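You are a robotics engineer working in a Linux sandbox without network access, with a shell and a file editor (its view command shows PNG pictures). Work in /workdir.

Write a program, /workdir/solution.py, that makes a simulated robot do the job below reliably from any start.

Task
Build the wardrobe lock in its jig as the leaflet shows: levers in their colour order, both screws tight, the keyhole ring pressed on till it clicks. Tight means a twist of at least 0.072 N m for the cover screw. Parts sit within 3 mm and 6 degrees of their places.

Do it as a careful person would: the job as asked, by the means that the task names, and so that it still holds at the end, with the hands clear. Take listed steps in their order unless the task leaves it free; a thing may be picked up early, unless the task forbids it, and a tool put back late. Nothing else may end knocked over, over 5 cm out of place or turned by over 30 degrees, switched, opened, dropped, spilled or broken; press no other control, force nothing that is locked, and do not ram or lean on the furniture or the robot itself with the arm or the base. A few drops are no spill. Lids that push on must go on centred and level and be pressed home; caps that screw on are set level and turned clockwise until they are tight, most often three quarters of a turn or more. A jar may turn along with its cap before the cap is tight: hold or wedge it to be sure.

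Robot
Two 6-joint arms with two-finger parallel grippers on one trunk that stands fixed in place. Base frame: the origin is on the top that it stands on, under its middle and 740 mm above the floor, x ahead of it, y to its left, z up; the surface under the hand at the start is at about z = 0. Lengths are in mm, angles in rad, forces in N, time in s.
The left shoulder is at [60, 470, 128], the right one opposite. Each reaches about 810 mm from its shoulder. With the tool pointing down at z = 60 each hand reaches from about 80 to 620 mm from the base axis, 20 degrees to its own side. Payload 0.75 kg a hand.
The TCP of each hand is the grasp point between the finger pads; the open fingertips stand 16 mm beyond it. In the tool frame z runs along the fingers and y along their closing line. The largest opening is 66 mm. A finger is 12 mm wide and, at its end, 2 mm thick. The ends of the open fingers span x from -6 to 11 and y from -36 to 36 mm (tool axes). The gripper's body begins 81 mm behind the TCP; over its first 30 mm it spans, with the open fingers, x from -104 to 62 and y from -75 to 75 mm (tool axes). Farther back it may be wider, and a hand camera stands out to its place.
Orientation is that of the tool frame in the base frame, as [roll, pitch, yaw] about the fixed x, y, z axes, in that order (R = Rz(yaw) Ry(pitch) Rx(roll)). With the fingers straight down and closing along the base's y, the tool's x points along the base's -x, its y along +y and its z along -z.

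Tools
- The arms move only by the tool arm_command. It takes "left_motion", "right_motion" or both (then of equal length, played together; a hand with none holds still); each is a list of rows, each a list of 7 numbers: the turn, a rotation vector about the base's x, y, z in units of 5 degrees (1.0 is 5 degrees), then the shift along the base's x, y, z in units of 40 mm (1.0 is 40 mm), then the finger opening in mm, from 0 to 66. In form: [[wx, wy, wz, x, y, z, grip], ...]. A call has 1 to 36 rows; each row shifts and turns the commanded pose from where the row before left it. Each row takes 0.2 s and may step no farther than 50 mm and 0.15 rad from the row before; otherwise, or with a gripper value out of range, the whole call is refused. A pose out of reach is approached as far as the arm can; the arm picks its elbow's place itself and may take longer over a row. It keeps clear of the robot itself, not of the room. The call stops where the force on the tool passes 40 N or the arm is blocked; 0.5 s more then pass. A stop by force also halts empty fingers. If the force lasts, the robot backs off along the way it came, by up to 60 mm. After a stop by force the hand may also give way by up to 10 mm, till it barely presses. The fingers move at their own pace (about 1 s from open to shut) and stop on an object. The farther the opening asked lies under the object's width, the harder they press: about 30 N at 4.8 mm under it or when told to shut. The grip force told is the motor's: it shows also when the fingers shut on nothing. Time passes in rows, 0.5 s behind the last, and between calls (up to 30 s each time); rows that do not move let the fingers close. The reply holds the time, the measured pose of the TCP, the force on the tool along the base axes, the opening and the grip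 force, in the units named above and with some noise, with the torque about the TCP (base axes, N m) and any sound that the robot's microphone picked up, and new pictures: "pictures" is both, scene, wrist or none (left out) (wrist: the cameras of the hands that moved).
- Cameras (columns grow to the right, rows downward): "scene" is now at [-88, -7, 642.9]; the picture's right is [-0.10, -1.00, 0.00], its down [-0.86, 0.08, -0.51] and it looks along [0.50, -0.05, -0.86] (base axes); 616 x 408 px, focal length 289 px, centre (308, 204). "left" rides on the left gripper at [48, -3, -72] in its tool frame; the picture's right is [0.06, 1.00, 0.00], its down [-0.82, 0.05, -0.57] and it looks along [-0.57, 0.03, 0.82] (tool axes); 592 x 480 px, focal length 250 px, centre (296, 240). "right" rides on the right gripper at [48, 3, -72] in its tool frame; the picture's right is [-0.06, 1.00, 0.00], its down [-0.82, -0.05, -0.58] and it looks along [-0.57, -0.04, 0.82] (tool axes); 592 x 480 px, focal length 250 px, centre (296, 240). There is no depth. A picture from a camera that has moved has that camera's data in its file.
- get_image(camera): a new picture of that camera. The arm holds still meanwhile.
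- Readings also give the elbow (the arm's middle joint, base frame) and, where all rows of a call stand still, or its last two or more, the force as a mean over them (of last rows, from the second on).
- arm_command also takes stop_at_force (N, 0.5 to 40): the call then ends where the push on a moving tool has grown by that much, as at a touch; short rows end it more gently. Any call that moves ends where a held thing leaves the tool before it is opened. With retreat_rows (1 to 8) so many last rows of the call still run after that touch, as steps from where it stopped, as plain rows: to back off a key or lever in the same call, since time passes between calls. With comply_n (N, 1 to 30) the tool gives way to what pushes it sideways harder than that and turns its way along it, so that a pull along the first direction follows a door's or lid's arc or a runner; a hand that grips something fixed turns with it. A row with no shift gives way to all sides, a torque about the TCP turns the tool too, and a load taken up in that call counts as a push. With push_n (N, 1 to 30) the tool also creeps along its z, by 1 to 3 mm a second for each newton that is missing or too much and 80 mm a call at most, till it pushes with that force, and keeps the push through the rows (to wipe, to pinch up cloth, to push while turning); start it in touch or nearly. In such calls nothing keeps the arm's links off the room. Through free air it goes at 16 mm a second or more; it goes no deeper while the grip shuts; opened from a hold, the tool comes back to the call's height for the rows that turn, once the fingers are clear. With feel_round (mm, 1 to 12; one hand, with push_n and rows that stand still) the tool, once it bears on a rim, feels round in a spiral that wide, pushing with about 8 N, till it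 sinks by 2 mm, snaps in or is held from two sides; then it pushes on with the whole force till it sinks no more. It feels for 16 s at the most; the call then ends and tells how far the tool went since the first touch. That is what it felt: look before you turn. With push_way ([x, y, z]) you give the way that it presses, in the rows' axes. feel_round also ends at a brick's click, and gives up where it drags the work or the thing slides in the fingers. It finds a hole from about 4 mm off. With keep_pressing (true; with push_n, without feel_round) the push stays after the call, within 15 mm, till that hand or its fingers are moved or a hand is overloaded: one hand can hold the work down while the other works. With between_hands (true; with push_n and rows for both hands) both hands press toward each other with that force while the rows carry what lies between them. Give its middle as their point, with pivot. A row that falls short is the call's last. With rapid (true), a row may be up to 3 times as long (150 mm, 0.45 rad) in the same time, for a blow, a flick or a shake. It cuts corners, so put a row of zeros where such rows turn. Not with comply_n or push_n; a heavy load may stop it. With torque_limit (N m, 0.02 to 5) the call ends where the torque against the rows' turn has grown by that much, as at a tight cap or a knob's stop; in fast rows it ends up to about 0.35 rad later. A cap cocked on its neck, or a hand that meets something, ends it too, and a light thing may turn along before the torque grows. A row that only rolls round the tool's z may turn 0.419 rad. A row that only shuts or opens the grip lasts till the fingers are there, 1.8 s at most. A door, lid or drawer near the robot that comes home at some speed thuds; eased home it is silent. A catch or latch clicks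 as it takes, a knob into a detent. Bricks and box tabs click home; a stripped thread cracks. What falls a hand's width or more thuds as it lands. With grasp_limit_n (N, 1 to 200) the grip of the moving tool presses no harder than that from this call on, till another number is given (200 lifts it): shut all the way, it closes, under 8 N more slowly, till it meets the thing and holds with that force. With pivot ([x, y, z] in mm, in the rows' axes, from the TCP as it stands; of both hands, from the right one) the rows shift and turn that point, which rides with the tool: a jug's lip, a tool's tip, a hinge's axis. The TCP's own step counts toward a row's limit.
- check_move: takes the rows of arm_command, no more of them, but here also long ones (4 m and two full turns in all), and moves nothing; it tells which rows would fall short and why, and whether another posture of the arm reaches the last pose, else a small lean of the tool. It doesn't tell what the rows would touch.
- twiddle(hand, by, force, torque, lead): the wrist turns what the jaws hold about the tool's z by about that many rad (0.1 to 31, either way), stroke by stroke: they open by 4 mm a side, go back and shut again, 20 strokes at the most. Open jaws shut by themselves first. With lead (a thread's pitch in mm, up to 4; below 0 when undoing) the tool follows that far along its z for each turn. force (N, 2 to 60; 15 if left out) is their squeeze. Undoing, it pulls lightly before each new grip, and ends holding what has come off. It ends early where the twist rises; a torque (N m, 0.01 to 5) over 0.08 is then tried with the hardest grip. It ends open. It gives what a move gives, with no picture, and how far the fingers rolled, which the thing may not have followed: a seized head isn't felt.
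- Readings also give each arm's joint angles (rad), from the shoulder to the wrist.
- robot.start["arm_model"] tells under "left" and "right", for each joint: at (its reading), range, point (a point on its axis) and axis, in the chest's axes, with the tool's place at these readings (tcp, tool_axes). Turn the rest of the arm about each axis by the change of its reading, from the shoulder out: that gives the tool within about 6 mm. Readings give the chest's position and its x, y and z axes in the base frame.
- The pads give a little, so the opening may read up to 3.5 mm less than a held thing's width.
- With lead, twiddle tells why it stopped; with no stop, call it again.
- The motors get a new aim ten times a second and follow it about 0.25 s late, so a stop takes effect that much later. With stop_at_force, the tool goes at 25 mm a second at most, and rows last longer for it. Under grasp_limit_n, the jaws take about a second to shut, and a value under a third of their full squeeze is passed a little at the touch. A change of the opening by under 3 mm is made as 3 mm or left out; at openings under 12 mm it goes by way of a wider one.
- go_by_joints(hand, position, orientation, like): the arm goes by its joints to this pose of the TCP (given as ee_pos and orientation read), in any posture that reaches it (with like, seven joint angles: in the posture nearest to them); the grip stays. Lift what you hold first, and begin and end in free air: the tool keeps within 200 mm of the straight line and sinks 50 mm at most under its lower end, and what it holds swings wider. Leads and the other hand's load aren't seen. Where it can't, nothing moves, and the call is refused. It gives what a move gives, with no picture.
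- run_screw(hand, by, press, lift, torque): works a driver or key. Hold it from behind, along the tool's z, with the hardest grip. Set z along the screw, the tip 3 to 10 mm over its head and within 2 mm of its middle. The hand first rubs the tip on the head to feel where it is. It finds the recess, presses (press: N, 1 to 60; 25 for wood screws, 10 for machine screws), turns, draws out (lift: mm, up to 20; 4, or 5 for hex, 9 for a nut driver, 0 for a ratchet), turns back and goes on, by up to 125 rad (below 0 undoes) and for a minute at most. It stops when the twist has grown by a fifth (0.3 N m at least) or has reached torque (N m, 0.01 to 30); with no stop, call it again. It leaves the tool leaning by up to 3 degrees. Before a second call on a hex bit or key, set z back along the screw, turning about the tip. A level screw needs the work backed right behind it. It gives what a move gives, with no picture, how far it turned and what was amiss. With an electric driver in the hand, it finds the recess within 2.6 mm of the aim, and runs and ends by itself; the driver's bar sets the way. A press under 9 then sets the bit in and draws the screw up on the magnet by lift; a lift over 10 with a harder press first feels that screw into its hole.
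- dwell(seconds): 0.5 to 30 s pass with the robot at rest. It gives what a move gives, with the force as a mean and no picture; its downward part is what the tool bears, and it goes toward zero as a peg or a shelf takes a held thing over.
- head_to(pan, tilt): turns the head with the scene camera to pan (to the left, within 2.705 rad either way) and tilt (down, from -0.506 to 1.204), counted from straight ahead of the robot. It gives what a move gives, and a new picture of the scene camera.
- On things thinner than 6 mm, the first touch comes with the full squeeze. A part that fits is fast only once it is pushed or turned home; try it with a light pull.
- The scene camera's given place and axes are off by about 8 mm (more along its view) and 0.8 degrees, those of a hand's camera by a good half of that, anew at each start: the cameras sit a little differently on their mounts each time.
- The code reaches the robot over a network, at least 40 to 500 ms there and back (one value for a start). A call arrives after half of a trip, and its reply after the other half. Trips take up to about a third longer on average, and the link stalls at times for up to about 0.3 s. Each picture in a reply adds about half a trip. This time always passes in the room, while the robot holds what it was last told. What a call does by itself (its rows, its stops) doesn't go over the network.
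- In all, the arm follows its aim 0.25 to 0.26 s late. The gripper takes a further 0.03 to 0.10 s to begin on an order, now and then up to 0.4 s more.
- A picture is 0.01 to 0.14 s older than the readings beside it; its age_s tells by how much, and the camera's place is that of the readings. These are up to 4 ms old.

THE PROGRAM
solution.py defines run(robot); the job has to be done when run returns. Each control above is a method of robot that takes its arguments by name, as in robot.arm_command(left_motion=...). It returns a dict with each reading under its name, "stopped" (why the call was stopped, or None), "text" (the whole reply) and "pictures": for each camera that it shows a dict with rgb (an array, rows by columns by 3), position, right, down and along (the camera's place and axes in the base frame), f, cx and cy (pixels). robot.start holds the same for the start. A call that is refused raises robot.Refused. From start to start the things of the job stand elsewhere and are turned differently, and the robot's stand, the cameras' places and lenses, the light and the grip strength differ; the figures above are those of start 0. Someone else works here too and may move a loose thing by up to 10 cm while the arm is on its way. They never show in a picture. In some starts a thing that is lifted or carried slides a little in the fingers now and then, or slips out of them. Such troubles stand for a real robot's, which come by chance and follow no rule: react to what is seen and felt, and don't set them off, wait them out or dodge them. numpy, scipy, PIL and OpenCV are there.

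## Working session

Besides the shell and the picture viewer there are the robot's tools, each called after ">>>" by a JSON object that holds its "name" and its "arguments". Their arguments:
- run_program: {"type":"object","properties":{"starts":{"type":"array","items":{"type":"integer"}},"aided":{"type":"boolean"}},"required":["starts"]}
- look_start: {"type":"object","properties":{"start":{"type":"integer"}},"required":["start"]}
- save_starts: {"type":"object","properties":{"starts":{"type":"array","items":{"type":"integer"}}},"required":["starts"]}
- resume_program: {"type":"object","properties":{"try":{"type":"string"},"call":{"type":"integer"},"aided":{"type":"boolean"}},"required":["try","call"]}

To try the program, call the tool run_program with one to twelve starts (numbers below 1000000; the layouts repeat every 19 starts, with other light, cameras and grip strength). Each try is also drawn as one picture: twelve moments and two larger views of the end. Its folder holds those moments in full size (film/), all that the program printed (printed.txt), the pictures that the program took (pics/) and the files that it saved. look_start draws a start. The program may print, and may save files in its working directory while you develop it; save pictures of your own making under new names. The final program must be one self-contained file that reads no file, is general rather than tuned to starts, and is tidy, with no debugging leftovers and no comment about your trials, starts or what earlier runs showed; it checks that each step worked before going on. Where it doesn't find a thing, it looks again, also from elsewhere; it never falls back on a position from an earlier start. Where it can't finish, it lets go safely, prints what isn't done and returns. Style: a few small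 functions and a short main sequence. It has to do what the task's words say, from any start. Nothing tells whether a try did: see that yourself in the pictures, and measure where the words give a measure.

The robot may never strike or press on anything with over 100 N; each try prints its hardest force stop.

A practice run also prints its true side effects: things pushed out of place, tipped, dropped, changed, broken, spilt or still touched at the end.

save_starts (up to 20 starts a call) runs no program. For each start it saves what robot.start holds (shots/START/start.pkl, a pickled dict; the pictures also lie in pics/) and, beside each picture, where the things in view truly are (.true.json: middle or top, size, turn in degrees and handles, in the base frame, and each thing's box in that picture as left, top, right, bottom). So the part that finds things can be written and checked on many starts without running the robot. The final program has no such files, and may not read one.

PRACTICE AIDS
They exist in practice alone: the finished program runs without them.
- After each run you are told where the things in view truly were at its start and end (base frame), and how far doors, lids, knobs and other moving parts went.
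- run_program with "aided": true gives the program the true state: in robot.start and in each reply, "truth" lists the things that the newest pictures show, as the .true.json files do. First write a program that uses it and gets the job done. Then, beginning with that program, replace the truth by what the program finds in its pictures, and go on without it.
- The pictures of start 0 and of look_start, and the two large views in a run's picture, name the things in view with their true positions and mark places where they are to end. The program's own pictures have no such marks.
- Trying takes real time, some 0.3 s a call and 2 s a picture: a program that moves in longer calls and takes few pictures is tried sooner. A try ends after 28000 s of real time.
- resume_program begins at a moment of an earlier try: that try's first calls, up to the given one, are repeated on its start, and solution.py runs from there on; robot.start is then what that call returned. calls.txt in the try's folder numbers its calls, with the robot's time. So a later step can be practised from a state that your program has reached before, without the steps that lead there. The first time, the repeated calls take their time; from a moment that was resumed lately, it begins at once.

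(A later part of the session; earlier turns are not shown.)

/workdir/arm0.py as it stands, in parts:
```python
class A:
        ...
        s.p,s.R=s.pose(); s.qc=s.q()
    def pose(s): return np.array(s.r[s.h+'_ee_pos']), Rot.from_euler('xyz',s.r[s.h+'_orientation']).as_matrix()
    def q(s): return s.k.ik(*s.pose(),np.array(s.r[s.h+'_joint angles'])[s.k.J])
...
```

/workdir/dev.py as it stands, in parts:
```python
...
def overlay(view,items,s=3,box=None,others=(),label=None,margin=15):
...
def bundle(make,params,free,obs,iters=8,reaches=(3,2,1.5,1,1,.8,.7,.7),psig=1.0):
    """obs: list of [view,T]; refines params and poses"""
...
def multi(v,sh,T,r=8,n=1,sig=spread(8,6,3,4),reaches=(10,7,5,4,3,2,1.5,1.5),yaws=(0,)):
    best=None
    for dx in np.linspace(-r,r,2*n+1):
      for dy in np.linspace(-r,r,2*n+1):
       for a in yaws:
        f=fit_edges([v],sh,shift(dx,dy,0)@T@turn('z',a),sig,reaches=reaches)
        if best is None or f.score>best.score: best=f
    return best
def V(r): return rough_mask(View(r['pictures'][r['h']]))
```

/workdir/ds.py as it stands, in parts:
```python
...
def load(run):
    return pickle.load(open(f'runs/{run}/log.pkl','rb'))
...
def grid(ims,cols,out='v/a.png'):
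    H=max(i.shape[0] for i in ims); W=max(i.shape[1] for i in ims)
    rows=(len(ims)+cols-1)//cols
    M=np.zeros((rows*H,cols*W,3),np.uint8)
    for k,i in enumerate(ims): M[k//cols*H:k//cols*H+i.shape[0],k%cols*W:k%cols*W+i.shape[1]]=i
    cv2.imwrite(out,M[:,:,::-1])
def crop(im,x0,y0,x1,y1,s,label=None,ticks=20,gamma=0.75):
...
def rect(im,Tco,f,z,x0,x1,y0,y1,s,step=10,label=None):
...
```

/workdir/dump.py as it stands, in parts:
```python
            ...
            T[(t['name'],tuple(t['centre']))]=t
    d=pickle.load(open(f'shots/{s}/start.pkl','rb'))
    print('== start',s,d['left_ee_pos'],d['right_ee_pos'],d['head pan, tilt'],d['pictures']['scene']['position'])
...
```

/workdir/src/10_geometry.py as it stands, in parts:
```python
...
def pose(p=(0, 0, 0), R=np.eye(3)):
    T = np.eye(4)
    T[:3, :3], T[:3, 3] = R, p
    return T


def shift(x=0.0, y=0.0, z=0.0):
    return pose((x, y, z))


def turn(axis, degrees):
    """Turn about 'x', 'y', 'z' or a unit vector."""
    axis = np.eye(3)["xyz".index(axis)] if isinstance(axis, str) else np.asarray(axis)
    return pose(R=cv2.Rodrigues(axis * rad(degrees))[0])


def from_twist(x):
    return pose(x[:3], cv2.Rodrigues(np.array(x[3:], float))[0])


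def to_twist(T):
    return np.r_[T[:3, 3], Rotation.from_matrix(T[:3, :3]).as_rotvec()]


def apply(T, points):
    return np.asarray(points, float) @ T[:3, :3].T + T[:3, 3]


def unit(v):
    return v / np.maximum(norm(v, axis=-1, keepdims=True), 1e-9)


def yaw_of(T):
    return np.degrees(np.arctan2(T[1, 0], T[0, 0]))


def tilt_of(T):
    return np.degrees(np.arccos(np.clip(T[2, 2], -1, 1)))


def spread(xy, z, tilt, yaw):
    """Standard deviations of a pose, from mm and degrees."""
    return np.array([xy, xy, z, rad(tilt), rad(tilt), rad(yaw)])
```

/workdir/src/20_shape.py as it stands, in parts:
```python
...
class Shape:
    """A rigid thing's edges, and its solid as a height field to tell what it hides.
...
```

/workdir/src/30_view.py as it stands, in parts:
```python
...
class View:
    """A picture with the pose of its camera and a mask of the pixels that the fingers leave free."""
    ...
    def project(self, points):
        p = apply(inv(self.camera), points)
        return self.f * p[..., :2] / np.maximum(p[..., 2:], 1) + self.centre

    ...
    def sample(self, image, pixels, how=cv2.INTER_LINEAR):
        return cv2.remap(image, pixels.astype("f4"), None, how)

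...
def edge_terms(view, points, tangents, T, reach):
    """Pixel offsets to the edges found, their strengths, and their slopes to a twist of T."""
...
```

View /workdir/v/a.png

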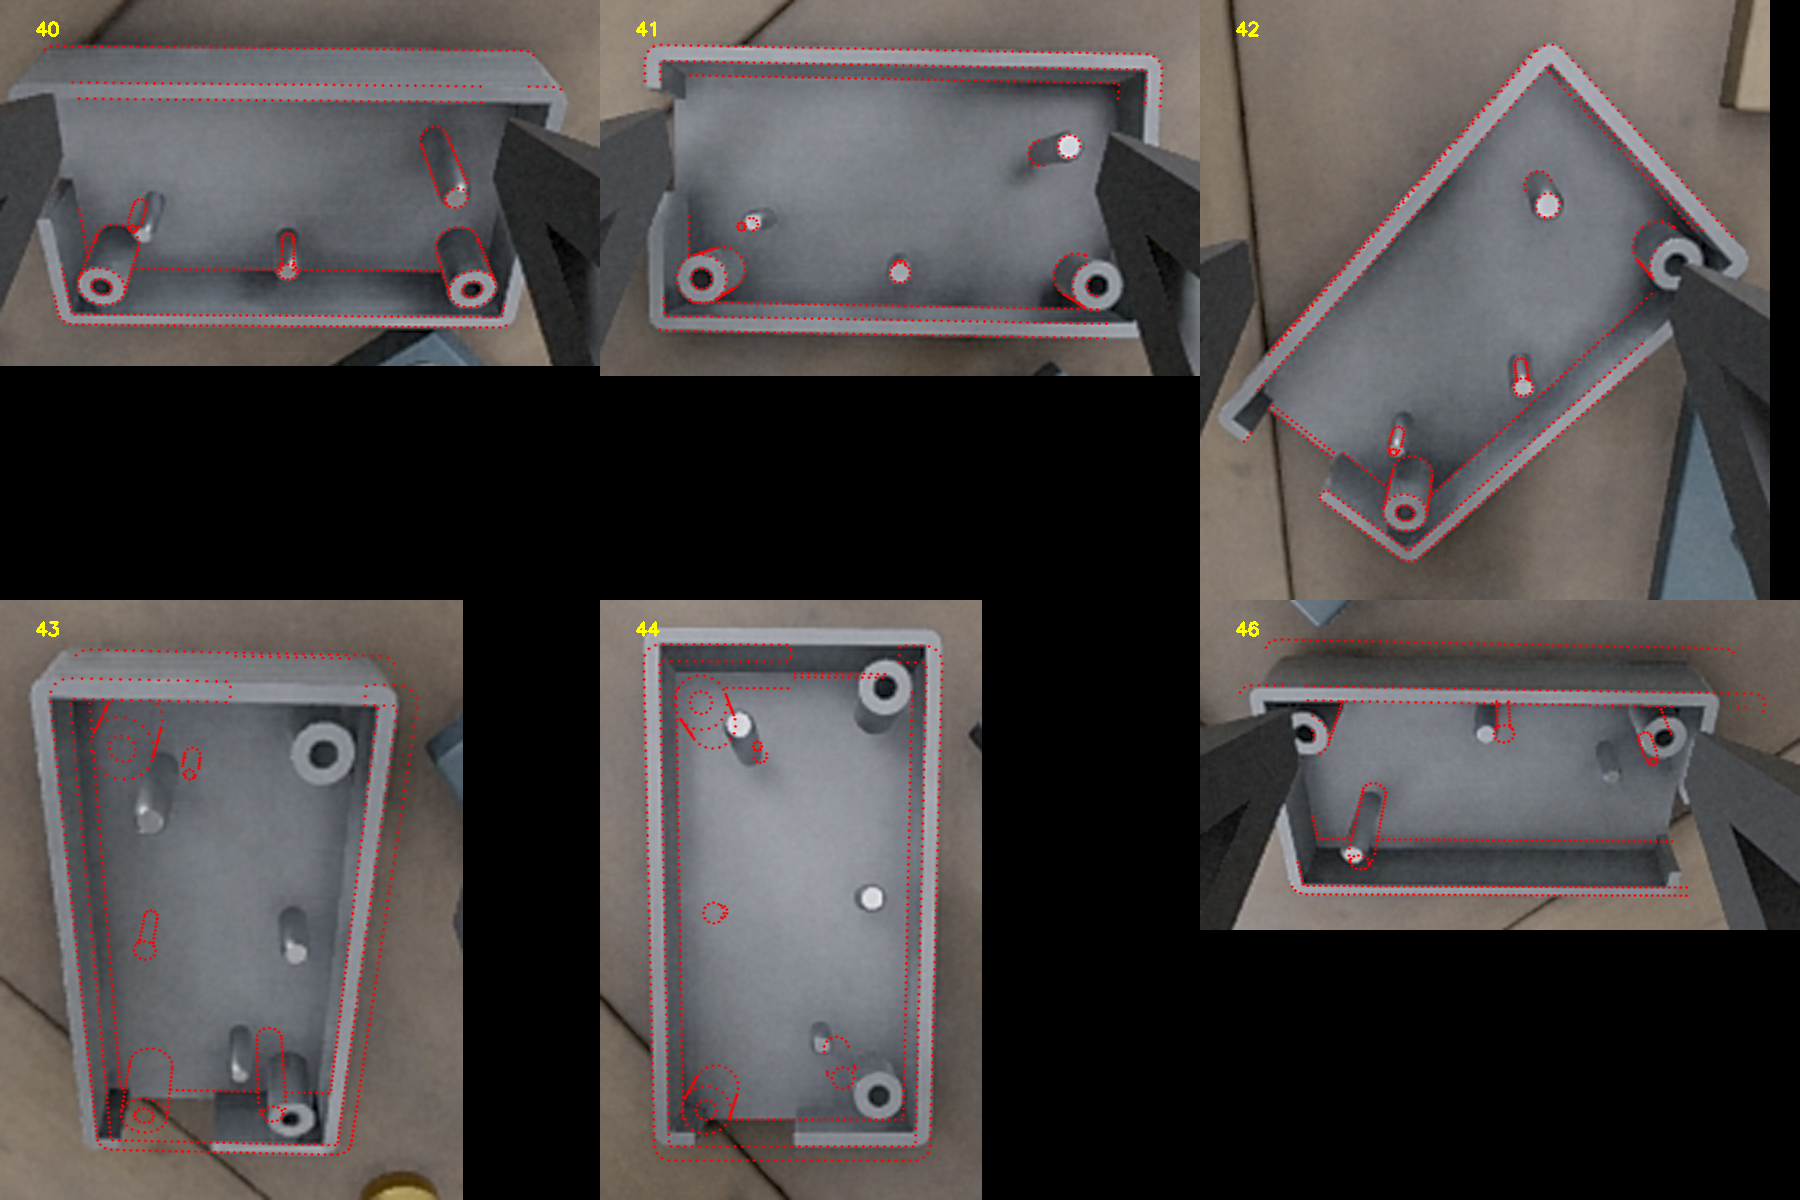

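```bash
cd /workdir; sed -i 's/b=multi(v,sh,shift(198,102,-4)@turn(.z.,50),yaws=(0,180))/b=multi(v,sh,shift(199.5,111.5,-9.5)@turn("z",50.4),r=4,n=2,reaches=(3,2,2,1.5,1.5,1))/; s/^P=dict.*/P=dict(Y=29,w=3,r=3,s0=-0.5,s1=20.5,f=2.5,H=20.3,px=32,py=10,pr=2.9,ph=28.5,pt=2.1,c=3,kx=0,ky=-16.5,kr=2.6,kh=16.3,kt=2,gx=-32,gy=-7,gr=2.3,gh=15,gt=1.6,b0=-41,b1=41,by=-18,bb=2.1,br=5.1,bh=20.2)/; s/reaches=(5,4,3,3,2,2,2,1.5,1.5,1,1,1,.8)/reaches=(2,2,1.5,1.5,1,1,1,.8)/; s/overlay(obs\[k\]\[0\],\[(sh,obs\[k\]\[1\])\],600/overlay(obs[k][0],[(sh,obs[k][1])],500/; s/(0,1,2,3,4,6)/(0,3,5)/' t.py; python3 t.py; cp t.py fit_case.py; cp v/a.png v/b.png
cat > t.py <<'E'
exec(open('dev.py').read())
L=load('006_start10'); L0=load('004_start0')
def mk(p):
    return Shape([(0,p['t'],box(-52,52,-p['Y'],p['Y'],p['r']),arc(p['px'],p['py'],p['pr']),arc(p['kx'],p['ky'],p['kr']),arc(p['b0'],p['by'],p['br']),arc(p['b1'],p['by'],p['br']))],feet=False)
P=dict(t=2,Y=29,r=3,px=32,py=10,pr=3.3,kx=0,ky=-16.5,kr=6.3,b0=-41,b1=41,by=-18,br=2.8)
sh=mk(P); obs=[]
for i in range(13,19):
    v=V(L[i]); b=multi(v,sh,shift(438,-186,26)@turn('z',-87.5),r=6,n=2,reaches=(5,3,2,2,1.5,1.5,1))
    obs.append([v,b.T,i]); print(i,b.score,b.T[:3,3],yaw_of(b.T),tilt_of(b.T))
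for i,r in enumerate(L0):
    if 'taken' in r and i in (28,30,32):
        r['h']='right'; v=V(r); b=multi(v,sh,shift(438,-290,22)@turn('z',-88),r=12,n=2)
        print(i,b.score,b.T[:3,3],yaw_of(b.T),tilt_of(b.T))
        if b.score>.35: obs.append([v,b.T,i])
P=bundle(mk,P,[k for k in P if k!='t'],obs,iters=10,psig=2)
o=[overlay(obs[k][0],[(mk(P),obs[k][1])],500,label=obs[k][2]) for k in (4,)]
def mk(p):
    Y=p['Y']
    plate=[(p['h1'],-Y),(p['n0'],-Y),(p['n0'],p['n2']),(p['n1'],p['n2']),(p['n1'],-Y),(55,-Y),(55,Y),(p['h1'],Y)]
    head=box(-55,p['h1'],-p['hY'],p['hY']); st=box(p['s0'],p['s1'],p['sy']-p['sY'],p['sy']+p['sY'])
    up=[[(x,y,p['t']),(x,y,p['sh'])] for x,y in st]+[[(x,y,0),(x,y,p['hh'])] for x,y in head]
    return Shape([(0,p['t'],plate,box(p['o0'],p['o1'],p['oy']-p['oY'],p['oy']+p['oY'])),(0,p['hh'],head),(p['t'],p['sh'],st)],lines=up,step=1)
P=dict(t=2,Y=10,h1=-26,hY=10,hh=14,n0=7,n1=17,n2=-5,o0=38.5,o1=48.5,oy=0,oY=3.3,s0=0.5,s1=3.5,sy=0,sY=1.5,sh=17)
sh=mk(P); obs=[]
for i in range(9,14):
    v=V(L[i]); b=multi(v,sh,shift(357,-187,26)@turn('z',-87.5),r=6,n=2,reaches=(5,3,2,2,1.5,1.5,1))
    obs.append([v,b.T,i]); print(i,b.score,b.T[:3,3],yaw_of(b.T),tilt_of(b.T))
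for i,r in enumerate(L0):
    if 'taken' in r and i in (28,30,32):
        r['h']='right'; v=V(r); b=multi(v,sh,shift(363,-290,22)@turn('z',-88),r=12,n=3)
        print(i,b.score,b.T[:3,3],yaw_of(b.T),tilt_of(b.T))
        if b.score>.35: obs.append([v,b.T,i])
P=bundle(mk,P,list(P),obs,iters=12,psig=2)
o+=[overlay(obs[k][0],[(mk(P),obs[k][1])],500,label=obs[k][2]) for k in (0,3,4,6,7)]
b=cv2.imread('v/b.png')[:,:,::-1]
grid(o+[b[:,:500],b[:,500:1000],b[:,1000:]],3)
E
python3 t.py; cp t.py fit_bolt.py
```

```text
40 0.7882941360038801 [202.36 110.63  -8.5 ] 50.56363929060167 1.5075439325566111
41 0.9050032042648329 [199.08 113.29  -6.86] 50.08389943521853 2.3761386876261117
42 0.7741406874029483 [199.36 112.21  -8.13] 50.571804884360006 1.6482182660142213
43 0.837754239103319 [196.54 113.01  -8.58] 50.4672895287843 1.7073632938422942
44 0.8609798527500195 [202.14 115.31  -6.39] 50.66580027624398 1.4683492481158518
45 0.792017827366721 [199.41 116.2   -8.45] 50.65386639041774 1.211658546797562
46 0.6103356511028863 [195.38 114.31  -8.47] 50.525105817350614 1.973626610993401
22 0.8415572439334794 [ 215.52 -109.52    6.87] 4.876841175230536 9.675833841297237
24 0.8413736524043643 [ 215.56 -109.18    6.76] 4.9536277698258715 9.704602268073787
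26 0.9756477830421867 [ 198.96 -106.28   10.09] 4.329483148167714 9.077600976034205
40 0.0 [ 200. -117.    7.] 3.0000000000000004 7.999999999999981
scores [0.81 0.93 0.81 0.86 0.88 0.83 0.62 0.87 0.87 0.99]
Y=29.06(0.02), w=3.10(0.02), r=3.37(0.20), s0=-0.31(0.24), s1=20.64(0.20), f=2.29(0.26), H=19.95(0.26), px=31.91(0.07), py=9.93(0.07), pr=2.89(0.06), ph=27.93(0.38), pt=2.12(0.07), c=3.76(1.25), kx=0.02(0.08), ky=-16.49(0.08), kr=2.93(0.08), kh=15.96(0.42), kt=2.13(0.07), gx=-30.99(0.11), gy=-6.26(0.08), gr=2.40(0.08), gh=16.82(0.44), gt=1.53(0.08), b0=-41.08(0.08), b1=41.04(0.06), by=-18.04(0.04), bb=2.12(0.05), br=5.12(0.03), bh=19.93(0.28)
13 0.6016110331795667 [ 428.11 -185.9    27.62] -87.3350364684231 1.9711873332825
14 0.8972222337533244 [ 433.04 -180.74   15.63] -87.24949212424357 1.8896026257510192
15 0.9098496429192662 [ 440.41 -183.24   17.48] -87.60927176991804 2.680929370578217
16 0.8095796028155252 [ 441.69 -182.82   20.66] -87.03023532262677 2.017092774903938
17 0.6289534955412135 [ 440.25 -182.86   22.63] -86.89575354079497 1.510859076250011
18 0.8729398835040753 [ 438.34 -189.47   19.87] -87.26340314212662 1.1976122848501016
28 0.8799254960656847 [ 437.76 -292.85   25.18] -87.48621338895806 1.9402343244849223
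30 0.9290949018595529 [ 437.99 -294.93   23.87] -87.7663874302453 1.596120054956136
32 0.0 [ 426. -302.   22.] -88.0 0.0
scores [0.6  0.95 0.95 0.89 0.65 0.93 0.91 0.9 ]
Y=29.03(0.07), r=3.47(0.31), px=31.82(0.14), py=10.05(0.14), pr=3.31(0.09), kx=-0.14(0.13), ky=-16.20(0.11), kr=6.23(0.06), b0=-41.01(0.15), b1=40.84(0.17), by=-17.91(0.13), br=2.35(0.08)
9 0.7047068751323664 [ 361.66 -177.46   23.45] -87.41954769458414 1.9775937685939222
10 0.7239164945597154 [ 358.9  -177.69   25.16] -87.20093051103298 2.9344004086177886
11 0.778020573225331 [ 356.67 -178.56   16.93] -87.91821913038426 4.329919074543567
12 0.6970416820271785 [ 355.19 -180.28   23.25] -87.02787945401245 1.8263337232125672
13 0.8029672129306463 [ 354.64 -183.85   21.7 ] -86.89888430570092 2.421605059181007
28 0.8119349450337149 [ 362.79 -294.08   24.67] -87.45178940324772 1.563605825447407
30 0.6228552506774446 [ 365.9  -294.95   30.11] -89.30563250096685 6.07469530711092
32 0.0 [ 351. -302.   22.] -88.0 0.0
scores [0.85 0.86 0.82 0.85 0.88 0.89 0.59]
t=0.07(0.08), Y=10.15(0.03), h1=-26.83(0.13), hY=9.48(0.05), hh=13.73(0.20), n0=6.52(0.14), n1=15.84(0.16), n2=-5.06(0.06), o0=38.01(0.11), o1=47.70(0.10), oy=0.05(0.06), oY=3.15(0.05), s0=-0.39(0.18), s1=2.73(0.19), sy=1.03(0.08), sY=1.50(0.08), sh=15.54(0.40)Traceback (most recent call last):
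  File "/workdir/t.py", line 34, in <module>
    o+=[overlay(obs[k][0],[(mk(P),obs[k][1])],500,label=obs[k][2]) for k in (0,3,4,6,7)]
                ~~~^^^
IndexError: list index out of range
```

View /workdir/v/a.png

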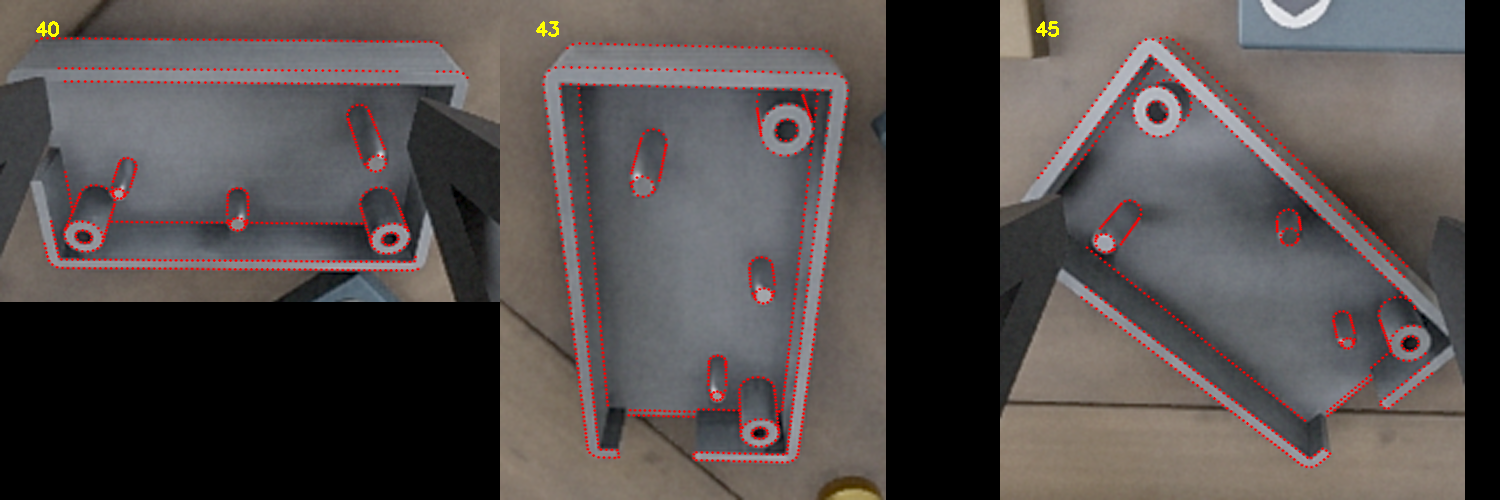

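```bash
cd /workdir; cat > t.py <<'E'
exec(open('dev.py').read())
L=load('006_start10')
o=[]
for i,c,yaw in [(49,(282,208),-90),(48,(282,208),-90),(51,(402,208),-93),(49,(342,217),-88),(53,(403,315),-96),(55,(279,298),-91),(53,(350,311),-90),(51,(342,217),-88)]:
    v=V(L[i])
    # camera correction from the jig views of the left arm
    C=shift(303,30,10.5)@turn('z',-90)@inv(shift(305,23.5,6.5)@turn('z',-87.8))
    T=shift(*c,22)@turn('z',yaw)@shift(24,0,0)
    o.append(rect(v.rgb,inv(C@v.camera)@T,v.f,2,-70,20,-25,25,9,5,label=i))
grid(o,2)
E
python3 t.py
```

```text
(no output)
```

View /workdir/v/a.png

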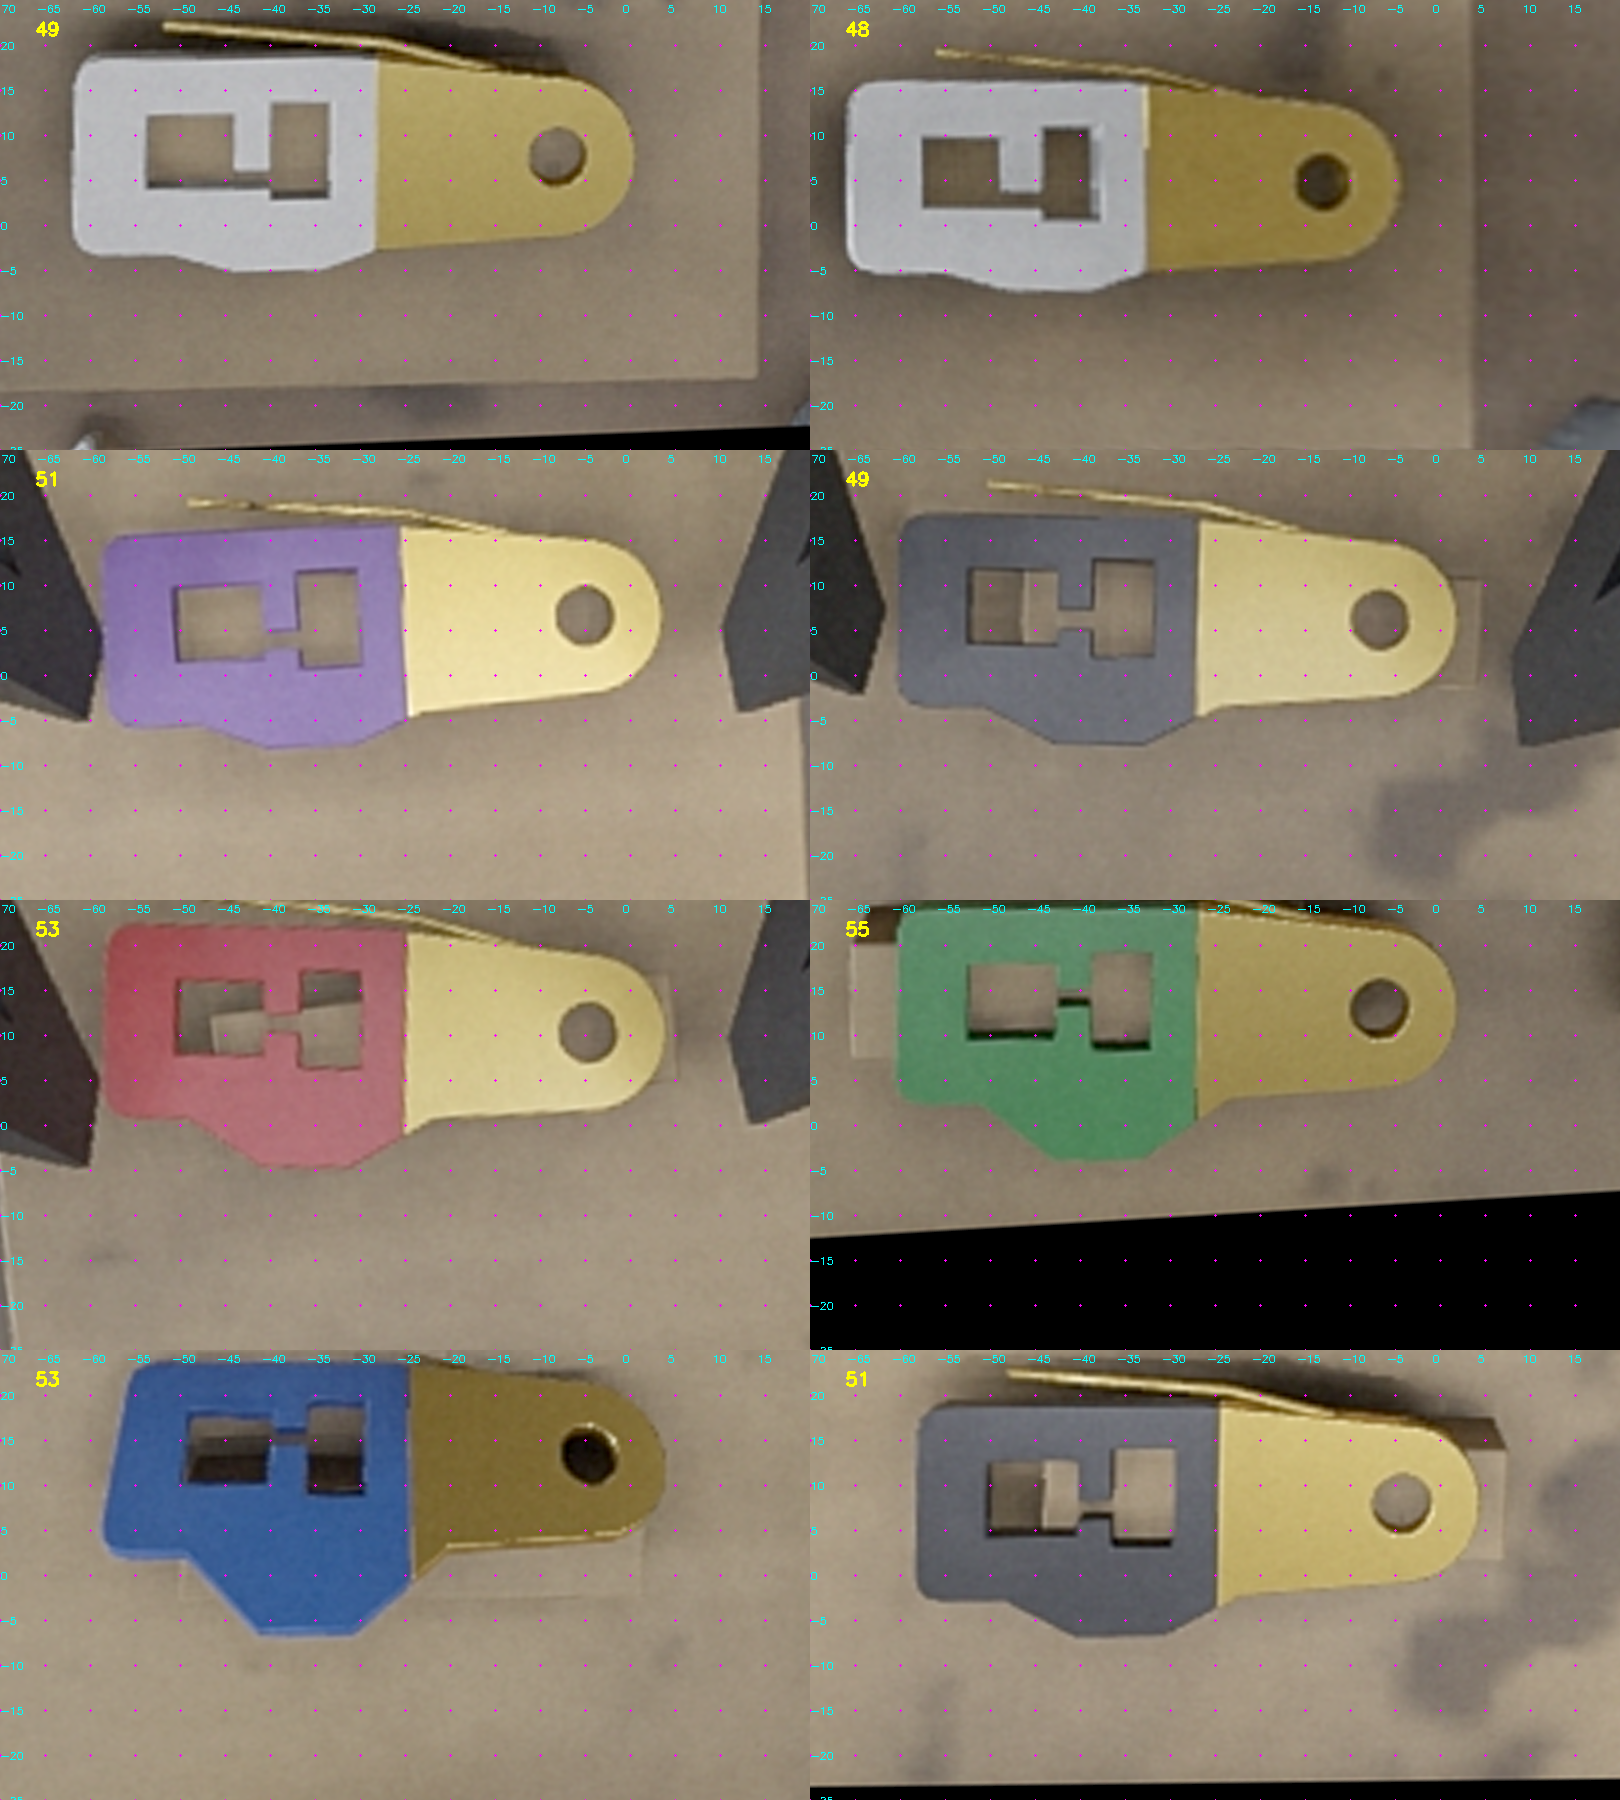

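```bash
cd /workdir; cat > t.py <<'E'
exec(open('dev.py').read())
L=load('006_start10')
C=shift(303,30,10.5)@turn('z',-90)@inv(shift(305,23.5,6.5)@turn('z',-87.8))
def mk(p):
    Y=p['Y']; r=p['r']; x0=-55.2; g=p['g']; h=p['gh']
    out=arc(0,0,p['R'],-85,85)+[(p['t0'],Y)]+arc(x0+r,Y-r,r,90,180)+arc(x0+r,-Y+r,r,180,270)+[(p['b0'],-Y),(p['b1'],-p['B']),(p['b2'],-p['B']),(p['b3'],-p['b4'])]
    win=[(p['w0'],p['a0']),(p['w1'],p['a0']),(p['w1'],g-h),(p['w2'],g-h),(p['w2'],p['c0']),(p['w3'],p['c0']),(p['w3'],p['c1']),(p['w2'],p['c1']),(p['w2'],g+h),(p['w1'],g+h),(p['w1'],p['a1']),(p['w0'],p['a1'])]
    return Shape([(0,2,out,win,arc(0,0,p['hr']))],lines=[[(p['cb'],-10,2),(p['cb'],10,2)]],step=1,feet=False)
for name,c,yaw,B,g,idx in [('white',(282,208),-90,13,-2,[48,49,50]),('purple',(402,208),-93,14,-1,[51,52]),('black',(342,217),-88,15,0,[49,50,51]),('red',(403,315),-96,16,1,[53,54]),('green',(279,298),-91,17,2,[55,57,58])]:
    P=dict(Y=11,r=2.5,g=g,gh=1,R=8.6,t0=-21,b0=-45,b1=-37,b2=-27,b3=-17.5,b4=10.5,B=B,w0=-46.7,w1=-36.7,w2=-32.8,w3=-25.8,a0=-3.3,a1=5.3,c0=-4.5,c1=6.5,hr=3.3,cb=-20.5)
    obs=[]
    for i in idx:
        v=V(L[i]); v.camera=C@v.camera
        b=multi(v,mk(P),shift(*c,22)@turn('z',yaw)@shift(18,8,0),r=6,n=2,reaches=(5,3,2,2,1.5,1.5,1))
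        if b.score>.6: obs.append([v,b.T,i])
    print(name,len(obs)); P=bundle(mk,P,list(P),obs,iters=8,psig=1.5,reaches=(2,2,1.5,1,1,.8))
o=[]
for i,c in [(19,(178,7,4)),(20,(178,7,4)),(21,(178,7,4)),(22,(478,18,14)),(23,(478,18,14)),(60,(230,237,4)),(61,(230,237,4)),(62,(230,237,4)),(59,(230,237,4)),(63,(480,72,9))]:
    v=V(L[i]); 
    if L[i]['h']=='left': v.camera=C@v.camera
    u,w=v.project(np.array(c,float)).astype(int); print(i,norm(v.eye-c))
    o.append(crop(v.rgb,max(u-45,0),max(w-45,0),u+45,w+45,4,i,10))
grid(o,5)
E
python3 t.py;cp t.py fit_lever.py
```

```text
white 3
scores [0.88 0.93 0.96]
Y=11.12(0.15), r=3.41(0.32), g=-2.64(0.14), gh=0.98(0.13), R=8.99(0.11), t0=-21.61(1.21), b0=-44.24(1.00), b1=-36.83(0.94), b2=-27.31(0.81), b3=-18.31(1.08), b4=10.25(0.23), B=12.83(0.18), w0=-46.67(0.18), w1=-36.89(0.23), w2=-32.68(0.20), w3=-26.06(0.20), a0=-3.56(0.12), a1=4.67(0.15), c0=-4.75(0.15), c1=5.97(0.17), hr=3.26(0.10), cb=-20.54(0.17)
purple 2
scores [0.88 0.86]
Y=10.93(0.14), r=3.16(0.50), g=-1.46(0.16), gh=1.10(0.15), R=8.92(0.11), t0=-21.38(1.17), b0=-44.91(0.72), b1=-36.58(0.71), b2=-27.41(0.66), b3=-18.36(0.80), b4=10.21(0.24), B=13.97(0.19), w0=-46.64(0.19), w1=-36.66(0.21), w2=-32.92(0.22), w3=-25.77(0.21), a0=-3.84(0.15), a1=4.56(0.16), c0=-5.03(0.15), c1=6.41(0.18), hr=3.35(0.10), cb=-20.90(0.19)
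black 3
scores [0.87 0.85 0.9 ]
Y=10.98(0.10), r=3.41(0.41), g=-0.59(0.15), gh=0.89(0.14), R=8.91(0.09), t0=-21.70(1.06), b0=-44.90(0.41), b1=-37.02(0.42), b2=-27.09(0.46), b3=-18.04(0.54), b4=10.22(0.17), B=14.99(0.15), w0=-46.85(0.16), w1=-36.81(0.19), w2=-32.66(0.16), w3=-25.86(0.16), a0=-3.73(0.11), a1=4.66(0.13), c0=-5.00(0.14), c1=6.35(0.16), hr=3.42(0.08), cb=-21.00(0.13)
red 2
scores [0.86 0.86]
Y=11.12(0.12), r=3.59(0.51), g=0.30(0.21), gh=1.01(0.19), R=8.86(0.11), t0=-21.65(1.17), b0=-45.11(0.51), b1=-37.47(0.52), b2=-27.44(0.53), b3=-17.15(0.57), b4=10.14(0.20), B=16.04(0.19), w0=-46.52(0.17), w1=-36.84(0.26), w2=-32.63(0.20), w3=-25.65(0.18), a0=-3.80(0.15), a1=4.56(0.17), c0=-5.09(0.16), c1=6.36(0.23), hr=3.38(0.10), cb=-20.80(0.16)
green 3
scores [0.87 0.88 0.86]
Y=11.06(0.09), r=3.00(0.42), g=1.60(0.16), gh=0.62(0.15), R=8.92(0.09), t0=-21.59(1.03), b0=-45.52(0.35), b1=-37.22(0.32), b2=-27.33(0.35), b3=-17.02(0.42), b4=10.22(0.17), B=17.20(0.15), w0=-46.79(0.14), w1=-37.08(0.21), w2=-32.89(0.15), w3=-26.03(0.15), a0=-3.78(0.12), a1=4.95(0.13), c0=-4.95(0.13), c1=6.35(0.14), hr=3.29(0.08), cb=-21.04(0.13)
19 144.66333329492997
20 145.06129738837993
21 140.65948243897387
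22 167.49071616062784
23 166.21052914902836
60 134.0593717004931
61 142.1303860733166
62 140.09367052148303
59 111.27881382096245
63 299.84692440266247
```

View /workdir/v/a.png

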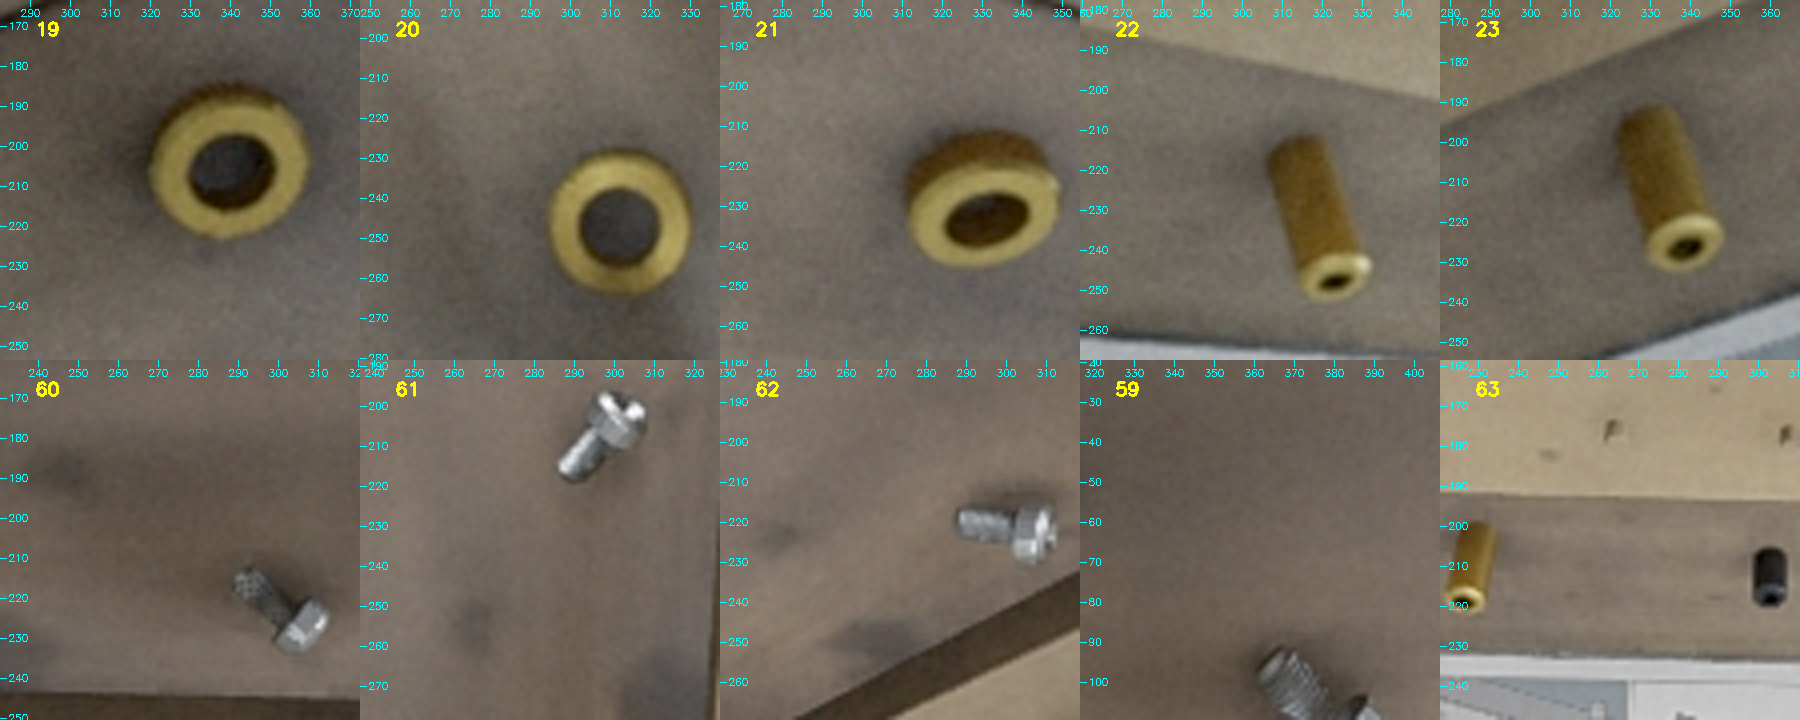

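```bash
cd /workdir; cat > t.py <<'E'
exec(open('dev.py').read())
from scipy.optimize import least_squares
L=load('006_start10')
def tool(r,h): return pose(r[h+'_ee_pos'],Rotation.from_euler('xyz',r[h+'_orientation']).as_matrix())
groups=[]
for h,idx in [('left',range(63,68)),('right',range(25,30))]:
    groups.append((h,[(View(L[i]['pictures'][h]),L[i][h+'_width']) for i in idx]))
M={'left':[],'right':[]}
for s in range(19):
    st=pickle.load(open(f'shots/{s}/start.pkl','rb'))
    for h in M:
        v=View(st['pictures'][h]); M[h].append(inv(tool(st,h))@v.camera)
        groups.append((h,[(v,st[h+'_width'])]))
for h in M:
    m=M[h][0]@from_twist(np.median([to_twist(inv(M[h][0])@x) for x in M[h]],0)); M[h]=m; print(h,m.round(4).tolist())
def lines(p,w):
    out=[]
    for s in (1,-1):
        f=lambda x,y,z:(x,s*(y+w/2),z)
        out+=[[f(p[0],p[11],16),f(p[1],0,p[10])],[f(p[1],0,p[10]),f(p[2],p[3],-50)],[f(p[0],p[4],16),f(p[5],p[6],-30)]]
    return out
p=np.array([6,-6,-12,3,2,18,20,0,0,0,16,0.])
poses=[np.eye(4) for g in groups]
def samples(p,w):
    P=[];Tn=[]
    for k,(a,b) in enumerate(lines(p,w)):
        t=np.linspace(.15,.85,8)[:,None] if k%3==0 else np.linspace(.03,.9,30)[:,None]
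        a,b=np.array(a),np.array(b); P.append(a+(b-a)*t); Tn.append(unit(b-a)+0*t)
    return np.vstack(P),np.vstack(Tn)
# coarse init per group
for gi,(h,vs) in enumerate(groups):
    for v,w in vs: v.camera=M[h]
def score(gi,T,reach):
    s=0
    for v,w in groups[gi][1]:
        off,st,J=edge_terms(v,*samples(p,w),T,reach); s+=np.mean(st*np.exp(-.5*(off/reach)**2))
    return s/len(groups[gi][1])
pickle.dump(M,open('v/M.pkl','wb'))
o=[]
for gi in (0,1):
    v,w=groups[gi][1][0]
    c=crop(v.rgb,0,160,592,480,1.5,None,40,.5)
    for u,vv in v.project(samples(p,w)[0]): cv2.circle(c,(int(u*1.5),int((vv-160)*1.5)),1,(255,0,0),-1)
    o.append(c)
grid(o,2)
# triangulate hand-picked points of the left-hand set (image 63: w=65.9, 65: w=19.9), finger at -y
v=groups[0][1][0][0]
def tri(a,wa,b,wb,s=-1):
    def res(x): return np.r_[v.project(np.array([x[0],s*(x[1]+wa/2),x[2]]))-a, v.project(np.array([x[0],s*(x[1]+wb/2),x[2]]))-b]
    r=least_squares(res,[0,0,0]); return r.x,r.cost
print('tip front',tri((211,186),65.9,(267.5,189),19.9))
print('tip rear',tri((213.5,206),65.9,(268,209),19.9))
print('window apex',tri((193.5,222),65.9,(259,224),19.9))
print('window base',tri((109,413),65.9,(210,415),19.9))
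print('rear bend',tri((128,415),65.9,(214,425),19.9))
print('hump inner',tri((82,297),40.1,(160,300),19.9))
print('hump outer',tri((13,305),19.9,(99,312),0))
print('hump top',tri((118,237),40.1,(185,243),19.9))
print('hump top outer',tri((80,230),19.9,(143,233),0))
print('C end',tri((94,230),40.1,(143,234),19.9))
E
python3 t.py
```

```text
left [[0.0597, -0.8164, -0.5743, 46.9427], [0.9982, 0.0485, 0.0349, -4.198], [-0.0006, -0.5754, 0.8179, -71.5344], [0.0, 0.0, 0.0, 1.0]]
right [[-0.0601, -0.8164, -0.5742, 46.7962], [0.9982, -0.0494, -0.0343, 3.2051], [-0.0004, -0.5753, 0.8179, -72.0198], [0.0, 0.0, 0.0, 1.0]]
tip front (array([ 4.03,  3.15, 24.65]), np.float64(0.004029770750509822))
tip rear (array([-4.42,  2.84, 23.25]), np.float64(0.0044548899742140515))
window apex (array([-0.72,  4.37,  4.42]), np.float64(0.4200058831724859))
window base (array([-21.26,  10.13, -47.31]), np.float64(0.040014922538792484))
rear bend (array([-33.99,  11.62, -44.13]), np.float64(16.08602892062378))
hump inner (array([ 20.14,  10.7 , -48.89]), np.float64(0.0012116025342682548))
hump outer (array([ 21.39,  26.24, -51.84]), np.float64(3.531427516909013))
hump top (array([ 23.52,   9.85, -40.18]), np.float64(1.9789895942644715))
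hump top outer (array([ 22.96,  27.55, -37.64]), np.float64(0.0006164737576377237))
C end (array([ 15.72,  24.61, -27.48]), np.float64(0.6619120835377842))
```

View /workdir/v/a.png

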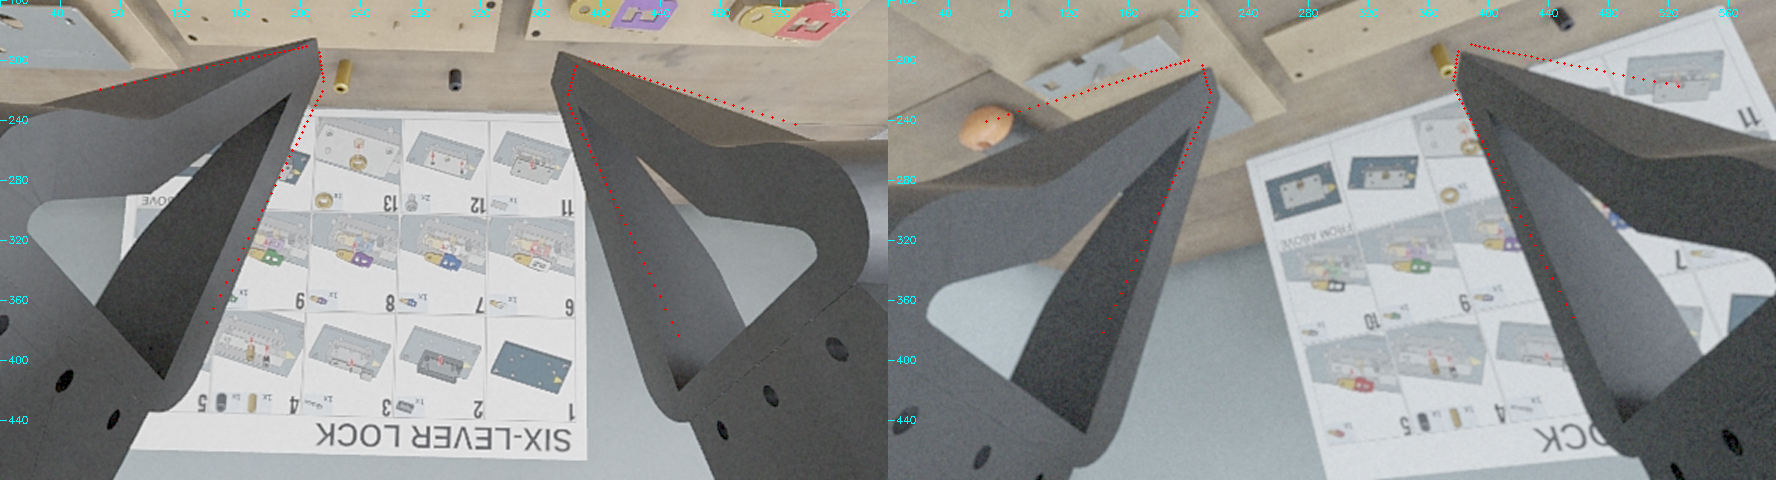

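```bash
cd /workdir; python3 - <<'E'
s=open('t.py').read()
s=s[:s.index("pickle.dump(M")]
s=s.replace("p=np.array([6,-6,-12,3,2,18,20,0,0,0,16,0.])","p=np.array([4.3,-4.3,-28,7,1.2,15,19,0,0,0,16,0.])")
s+='''
G={}
def gmap(v):
    g=np.log(cv2.GaussianBlur(v.rgb.astype('f4').mean(2),(0,0),1.5)+.3*v.level)
    return cv2.Sobel(g,5,1,0),cv2.Sobel(g,5,0,1)
grid3=np.array(np.meshgrid(*[np.arange(-14,14.1,1.)]*3)).reshape(3,-1).T
for gi,(h,vs) in enumerate(groups):
    v,w=vs[0]; P,Tn=samples(p,w); P=P[::2];Tn=Tn[::2]
    n=unit(v.project(P+Tn)-v.project(P))[:,::-1]*(1,-1)
    gx,gy=gmap(v); px=v.project(P[None]+grid3[:,None])
    r=v.sample(gx,px)*n[:,0]+v.sample(gy,px)*n[:,1]
    sg=np.r_[[1]*19,[-1]*15,[-1]*19,[1]*15]
    a=np.tanh(r*sg).mean(1); 
    if gi==0: flip=1 if a.max()>-a.min() else -1; print('flip',flip)
    poses[gi]=pose(grid3[(a*flip).argmax()])
free=[0,1,2,3,4,5,6]
for it,reach in enumerate([5,4,3,3,2,2,1.5,1,1,1,.8,.8]):
    n=len(free); N=n+6*len(groups); H=np.zeros((N,N)); g=np.zeros(N); sc=[]
    for gi,(h,vs) in enumerate(groups):
        T=poses[gi]; sl=np.r_[0:n,n+6*gi:n+6*gi+6]
        for v,w in vs:
            P,Tn=samples(p,w); keep=np.ones(len(P),bool)
            if w<50: keep[(P[:,2]<-12)&(P[:,0]>0)]=False
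            if w<15: keep[P[:,0]<3]=False
            off,st,J=edge_terms(v,P,Tn,T,reach)
            K=np.array([((samples(p+1e-4*np.eye(12)[k],w)[0]-P)/1e-4*J[:,:3]).sum(1) for k in free]).T
            A=np.c_[K,J]; wt=keep*st/(1+(off/(.6*reach))**2)**2/max(1,reach)**2
            H[np.ix_(sl,sl)]+=A.T*wt@A; g[sl]+=A.T@(wt*off); sc.append((st*np.exp(-off**2))[keep].mean())
        pr=1/spread(4,4,.6,.6)**2; s6=sl[n:]; H[s6,s6]+=pr; g[s6]-=pr*to_twist(T)
    d=np.linalg.solve(H+1e-3*np.eye(N),g); p[free]+=d[:n]
    for gi in range(len(groups)): poses[gi]=poses[gi]@from_twist(d[n+6*gi:n+6*gi+6])
print(p); print(np.array(sc))
X=np.array([to_twist(T) for T in poses]); X[:,3:]=np.degrees(X[:,3:])
print(X[:8]); 
for k in (0,1): print('mean',X[2+k::2].mean(0),'sd',X[2+k::2].std(0),'max',np.abs(X[2+k::2]).max(0))
o=[]
for gi,j in ((0,0),(0,2),(1,0),(1,3)):
    v,w=groups[gi][1][j]
    c=crop(v.rgb,0,160,592,480,1.5,None,40,.5)
    for u,vv in v.project(apply(poses[gi],samples(p,w)[0])): cv2.circle(c,(int(u*1.5),int((vv-160)*1.5)),1,(255,0,0),-1)
    o.append(c)
grid(o,2)
v=groups[0][1][0][0]; v.camera=inv(poses[0])@v.camera
'''
t=open('t.py').read()
s+=t[t.index("def tri("):]
open('fit_finger.py','w').write(s)
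E
python3 fit_finger.py
```

```text
left [[0.0597, -0.8164, -0.5743, 46.9427], [0.9982, 0.0485, 0.0349, -4.198], [-0.0006, -0.5754, 0.8179, -71.5344], [0.0, 0.0, 0.0, 1.0]]
right [[-0.0601, -0.8164, -0.5742, 46.7962], [0.9982, -0.0494, -0.0343, 3.2051], [-0.0004, -0.5753, 0.8179, -72.0198], [0.0, 0.0, 0.0, 1.0]]
flip -1
[  8.65  -1.16 -25.45   6.84   1.69  17.91  21.82   0.     0.     0.    16.     0.  ]
[0.96 0.95 0.93 0.92 0.18 0.92 0.88 0.85 0.94 0.16 0.98 0.97 0.97 0.97 0.97 0.98 0.98 0.97 0.98 0.97 0.98 0.96 0.96 0.97 0.98 0.98 0.93 0.97 0.94 0.98 0.97
 0.94 0.98 0.97 0.98 0.97 0.96 0.97 0.94 0.97 0.97 0.98 0.98 0.95 0.96 0.92 0.92 0.97]
[[-3.97 -2.88  7.95  0.22 -0.17 -0.01]
 [-6.05  1.37  2.04 -0.15  0.25 -0.29]
 [ 0.91 -3.53  2.32  0.12 -0.33  0.76]
 [ 2.27 -3.73 -3.8  -0.36  0.12 -0.02]
 [ 0.91  0.61 -0.18 -0.01 -0.07  0.41]
 [-7.07  0.19  2.21 -0.21 -0.28  0.57]
 [ 0.71 -4.99 -2.89  0.14  0.16  0.4 ]
 [ 2.06  1.16 -1.7   0.    0.35 -0.28]]
mean [ 1.17 -0.96 -0.75  0.07 -0.03  0.25] sd [4.   2.   5.38 0.23 0.29 0.32] max [ 6.38  4.99 10.4   0.63  0.73  0.76]
mean [-0.64 -0.59 -0.75 -0.13  0.04 -0.1 ] sd [4.33 2.6  5.15 0.27 0.22 0.26] max [ 8.57  4.26 10.75  0.68  0.44  0.57]
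tip front (array([ 8.03,  0.21, 16.81]), np.float64(0.0001816671349288896))
tip rear (array([-0.42, -0.09, 15.43]), np.float64(0.014737047159029563))
window apex (array([ 3.22,  1.51, -3.4 ]), np.float64(0.3321969070785809))
window base (array([-17.55,   7.49, -55.07]), np.float64(0.0005120672158781316))
rear bend (array([-30.31,   8.98, -51.83]), np.float64(17.67264700908778))
hump inner (array([ 23.9 ,   8.06, -56.78]), np.float64(0.007267151680162446))
hump outer (array([ 25.12,  23.65, -59.7 ]), np.float64(4.066590717256817))
hump top (array([ 27.32,   7.18, -48.07]), np.float64(2.212731719626796))
hump top outer (array([ 26.76,  24.89, -45.49]), np.float64(0.002318766346072178))
C end (array([ 19.54,  21.92, -35.25]), np.float64(0.7578365240280253))
```

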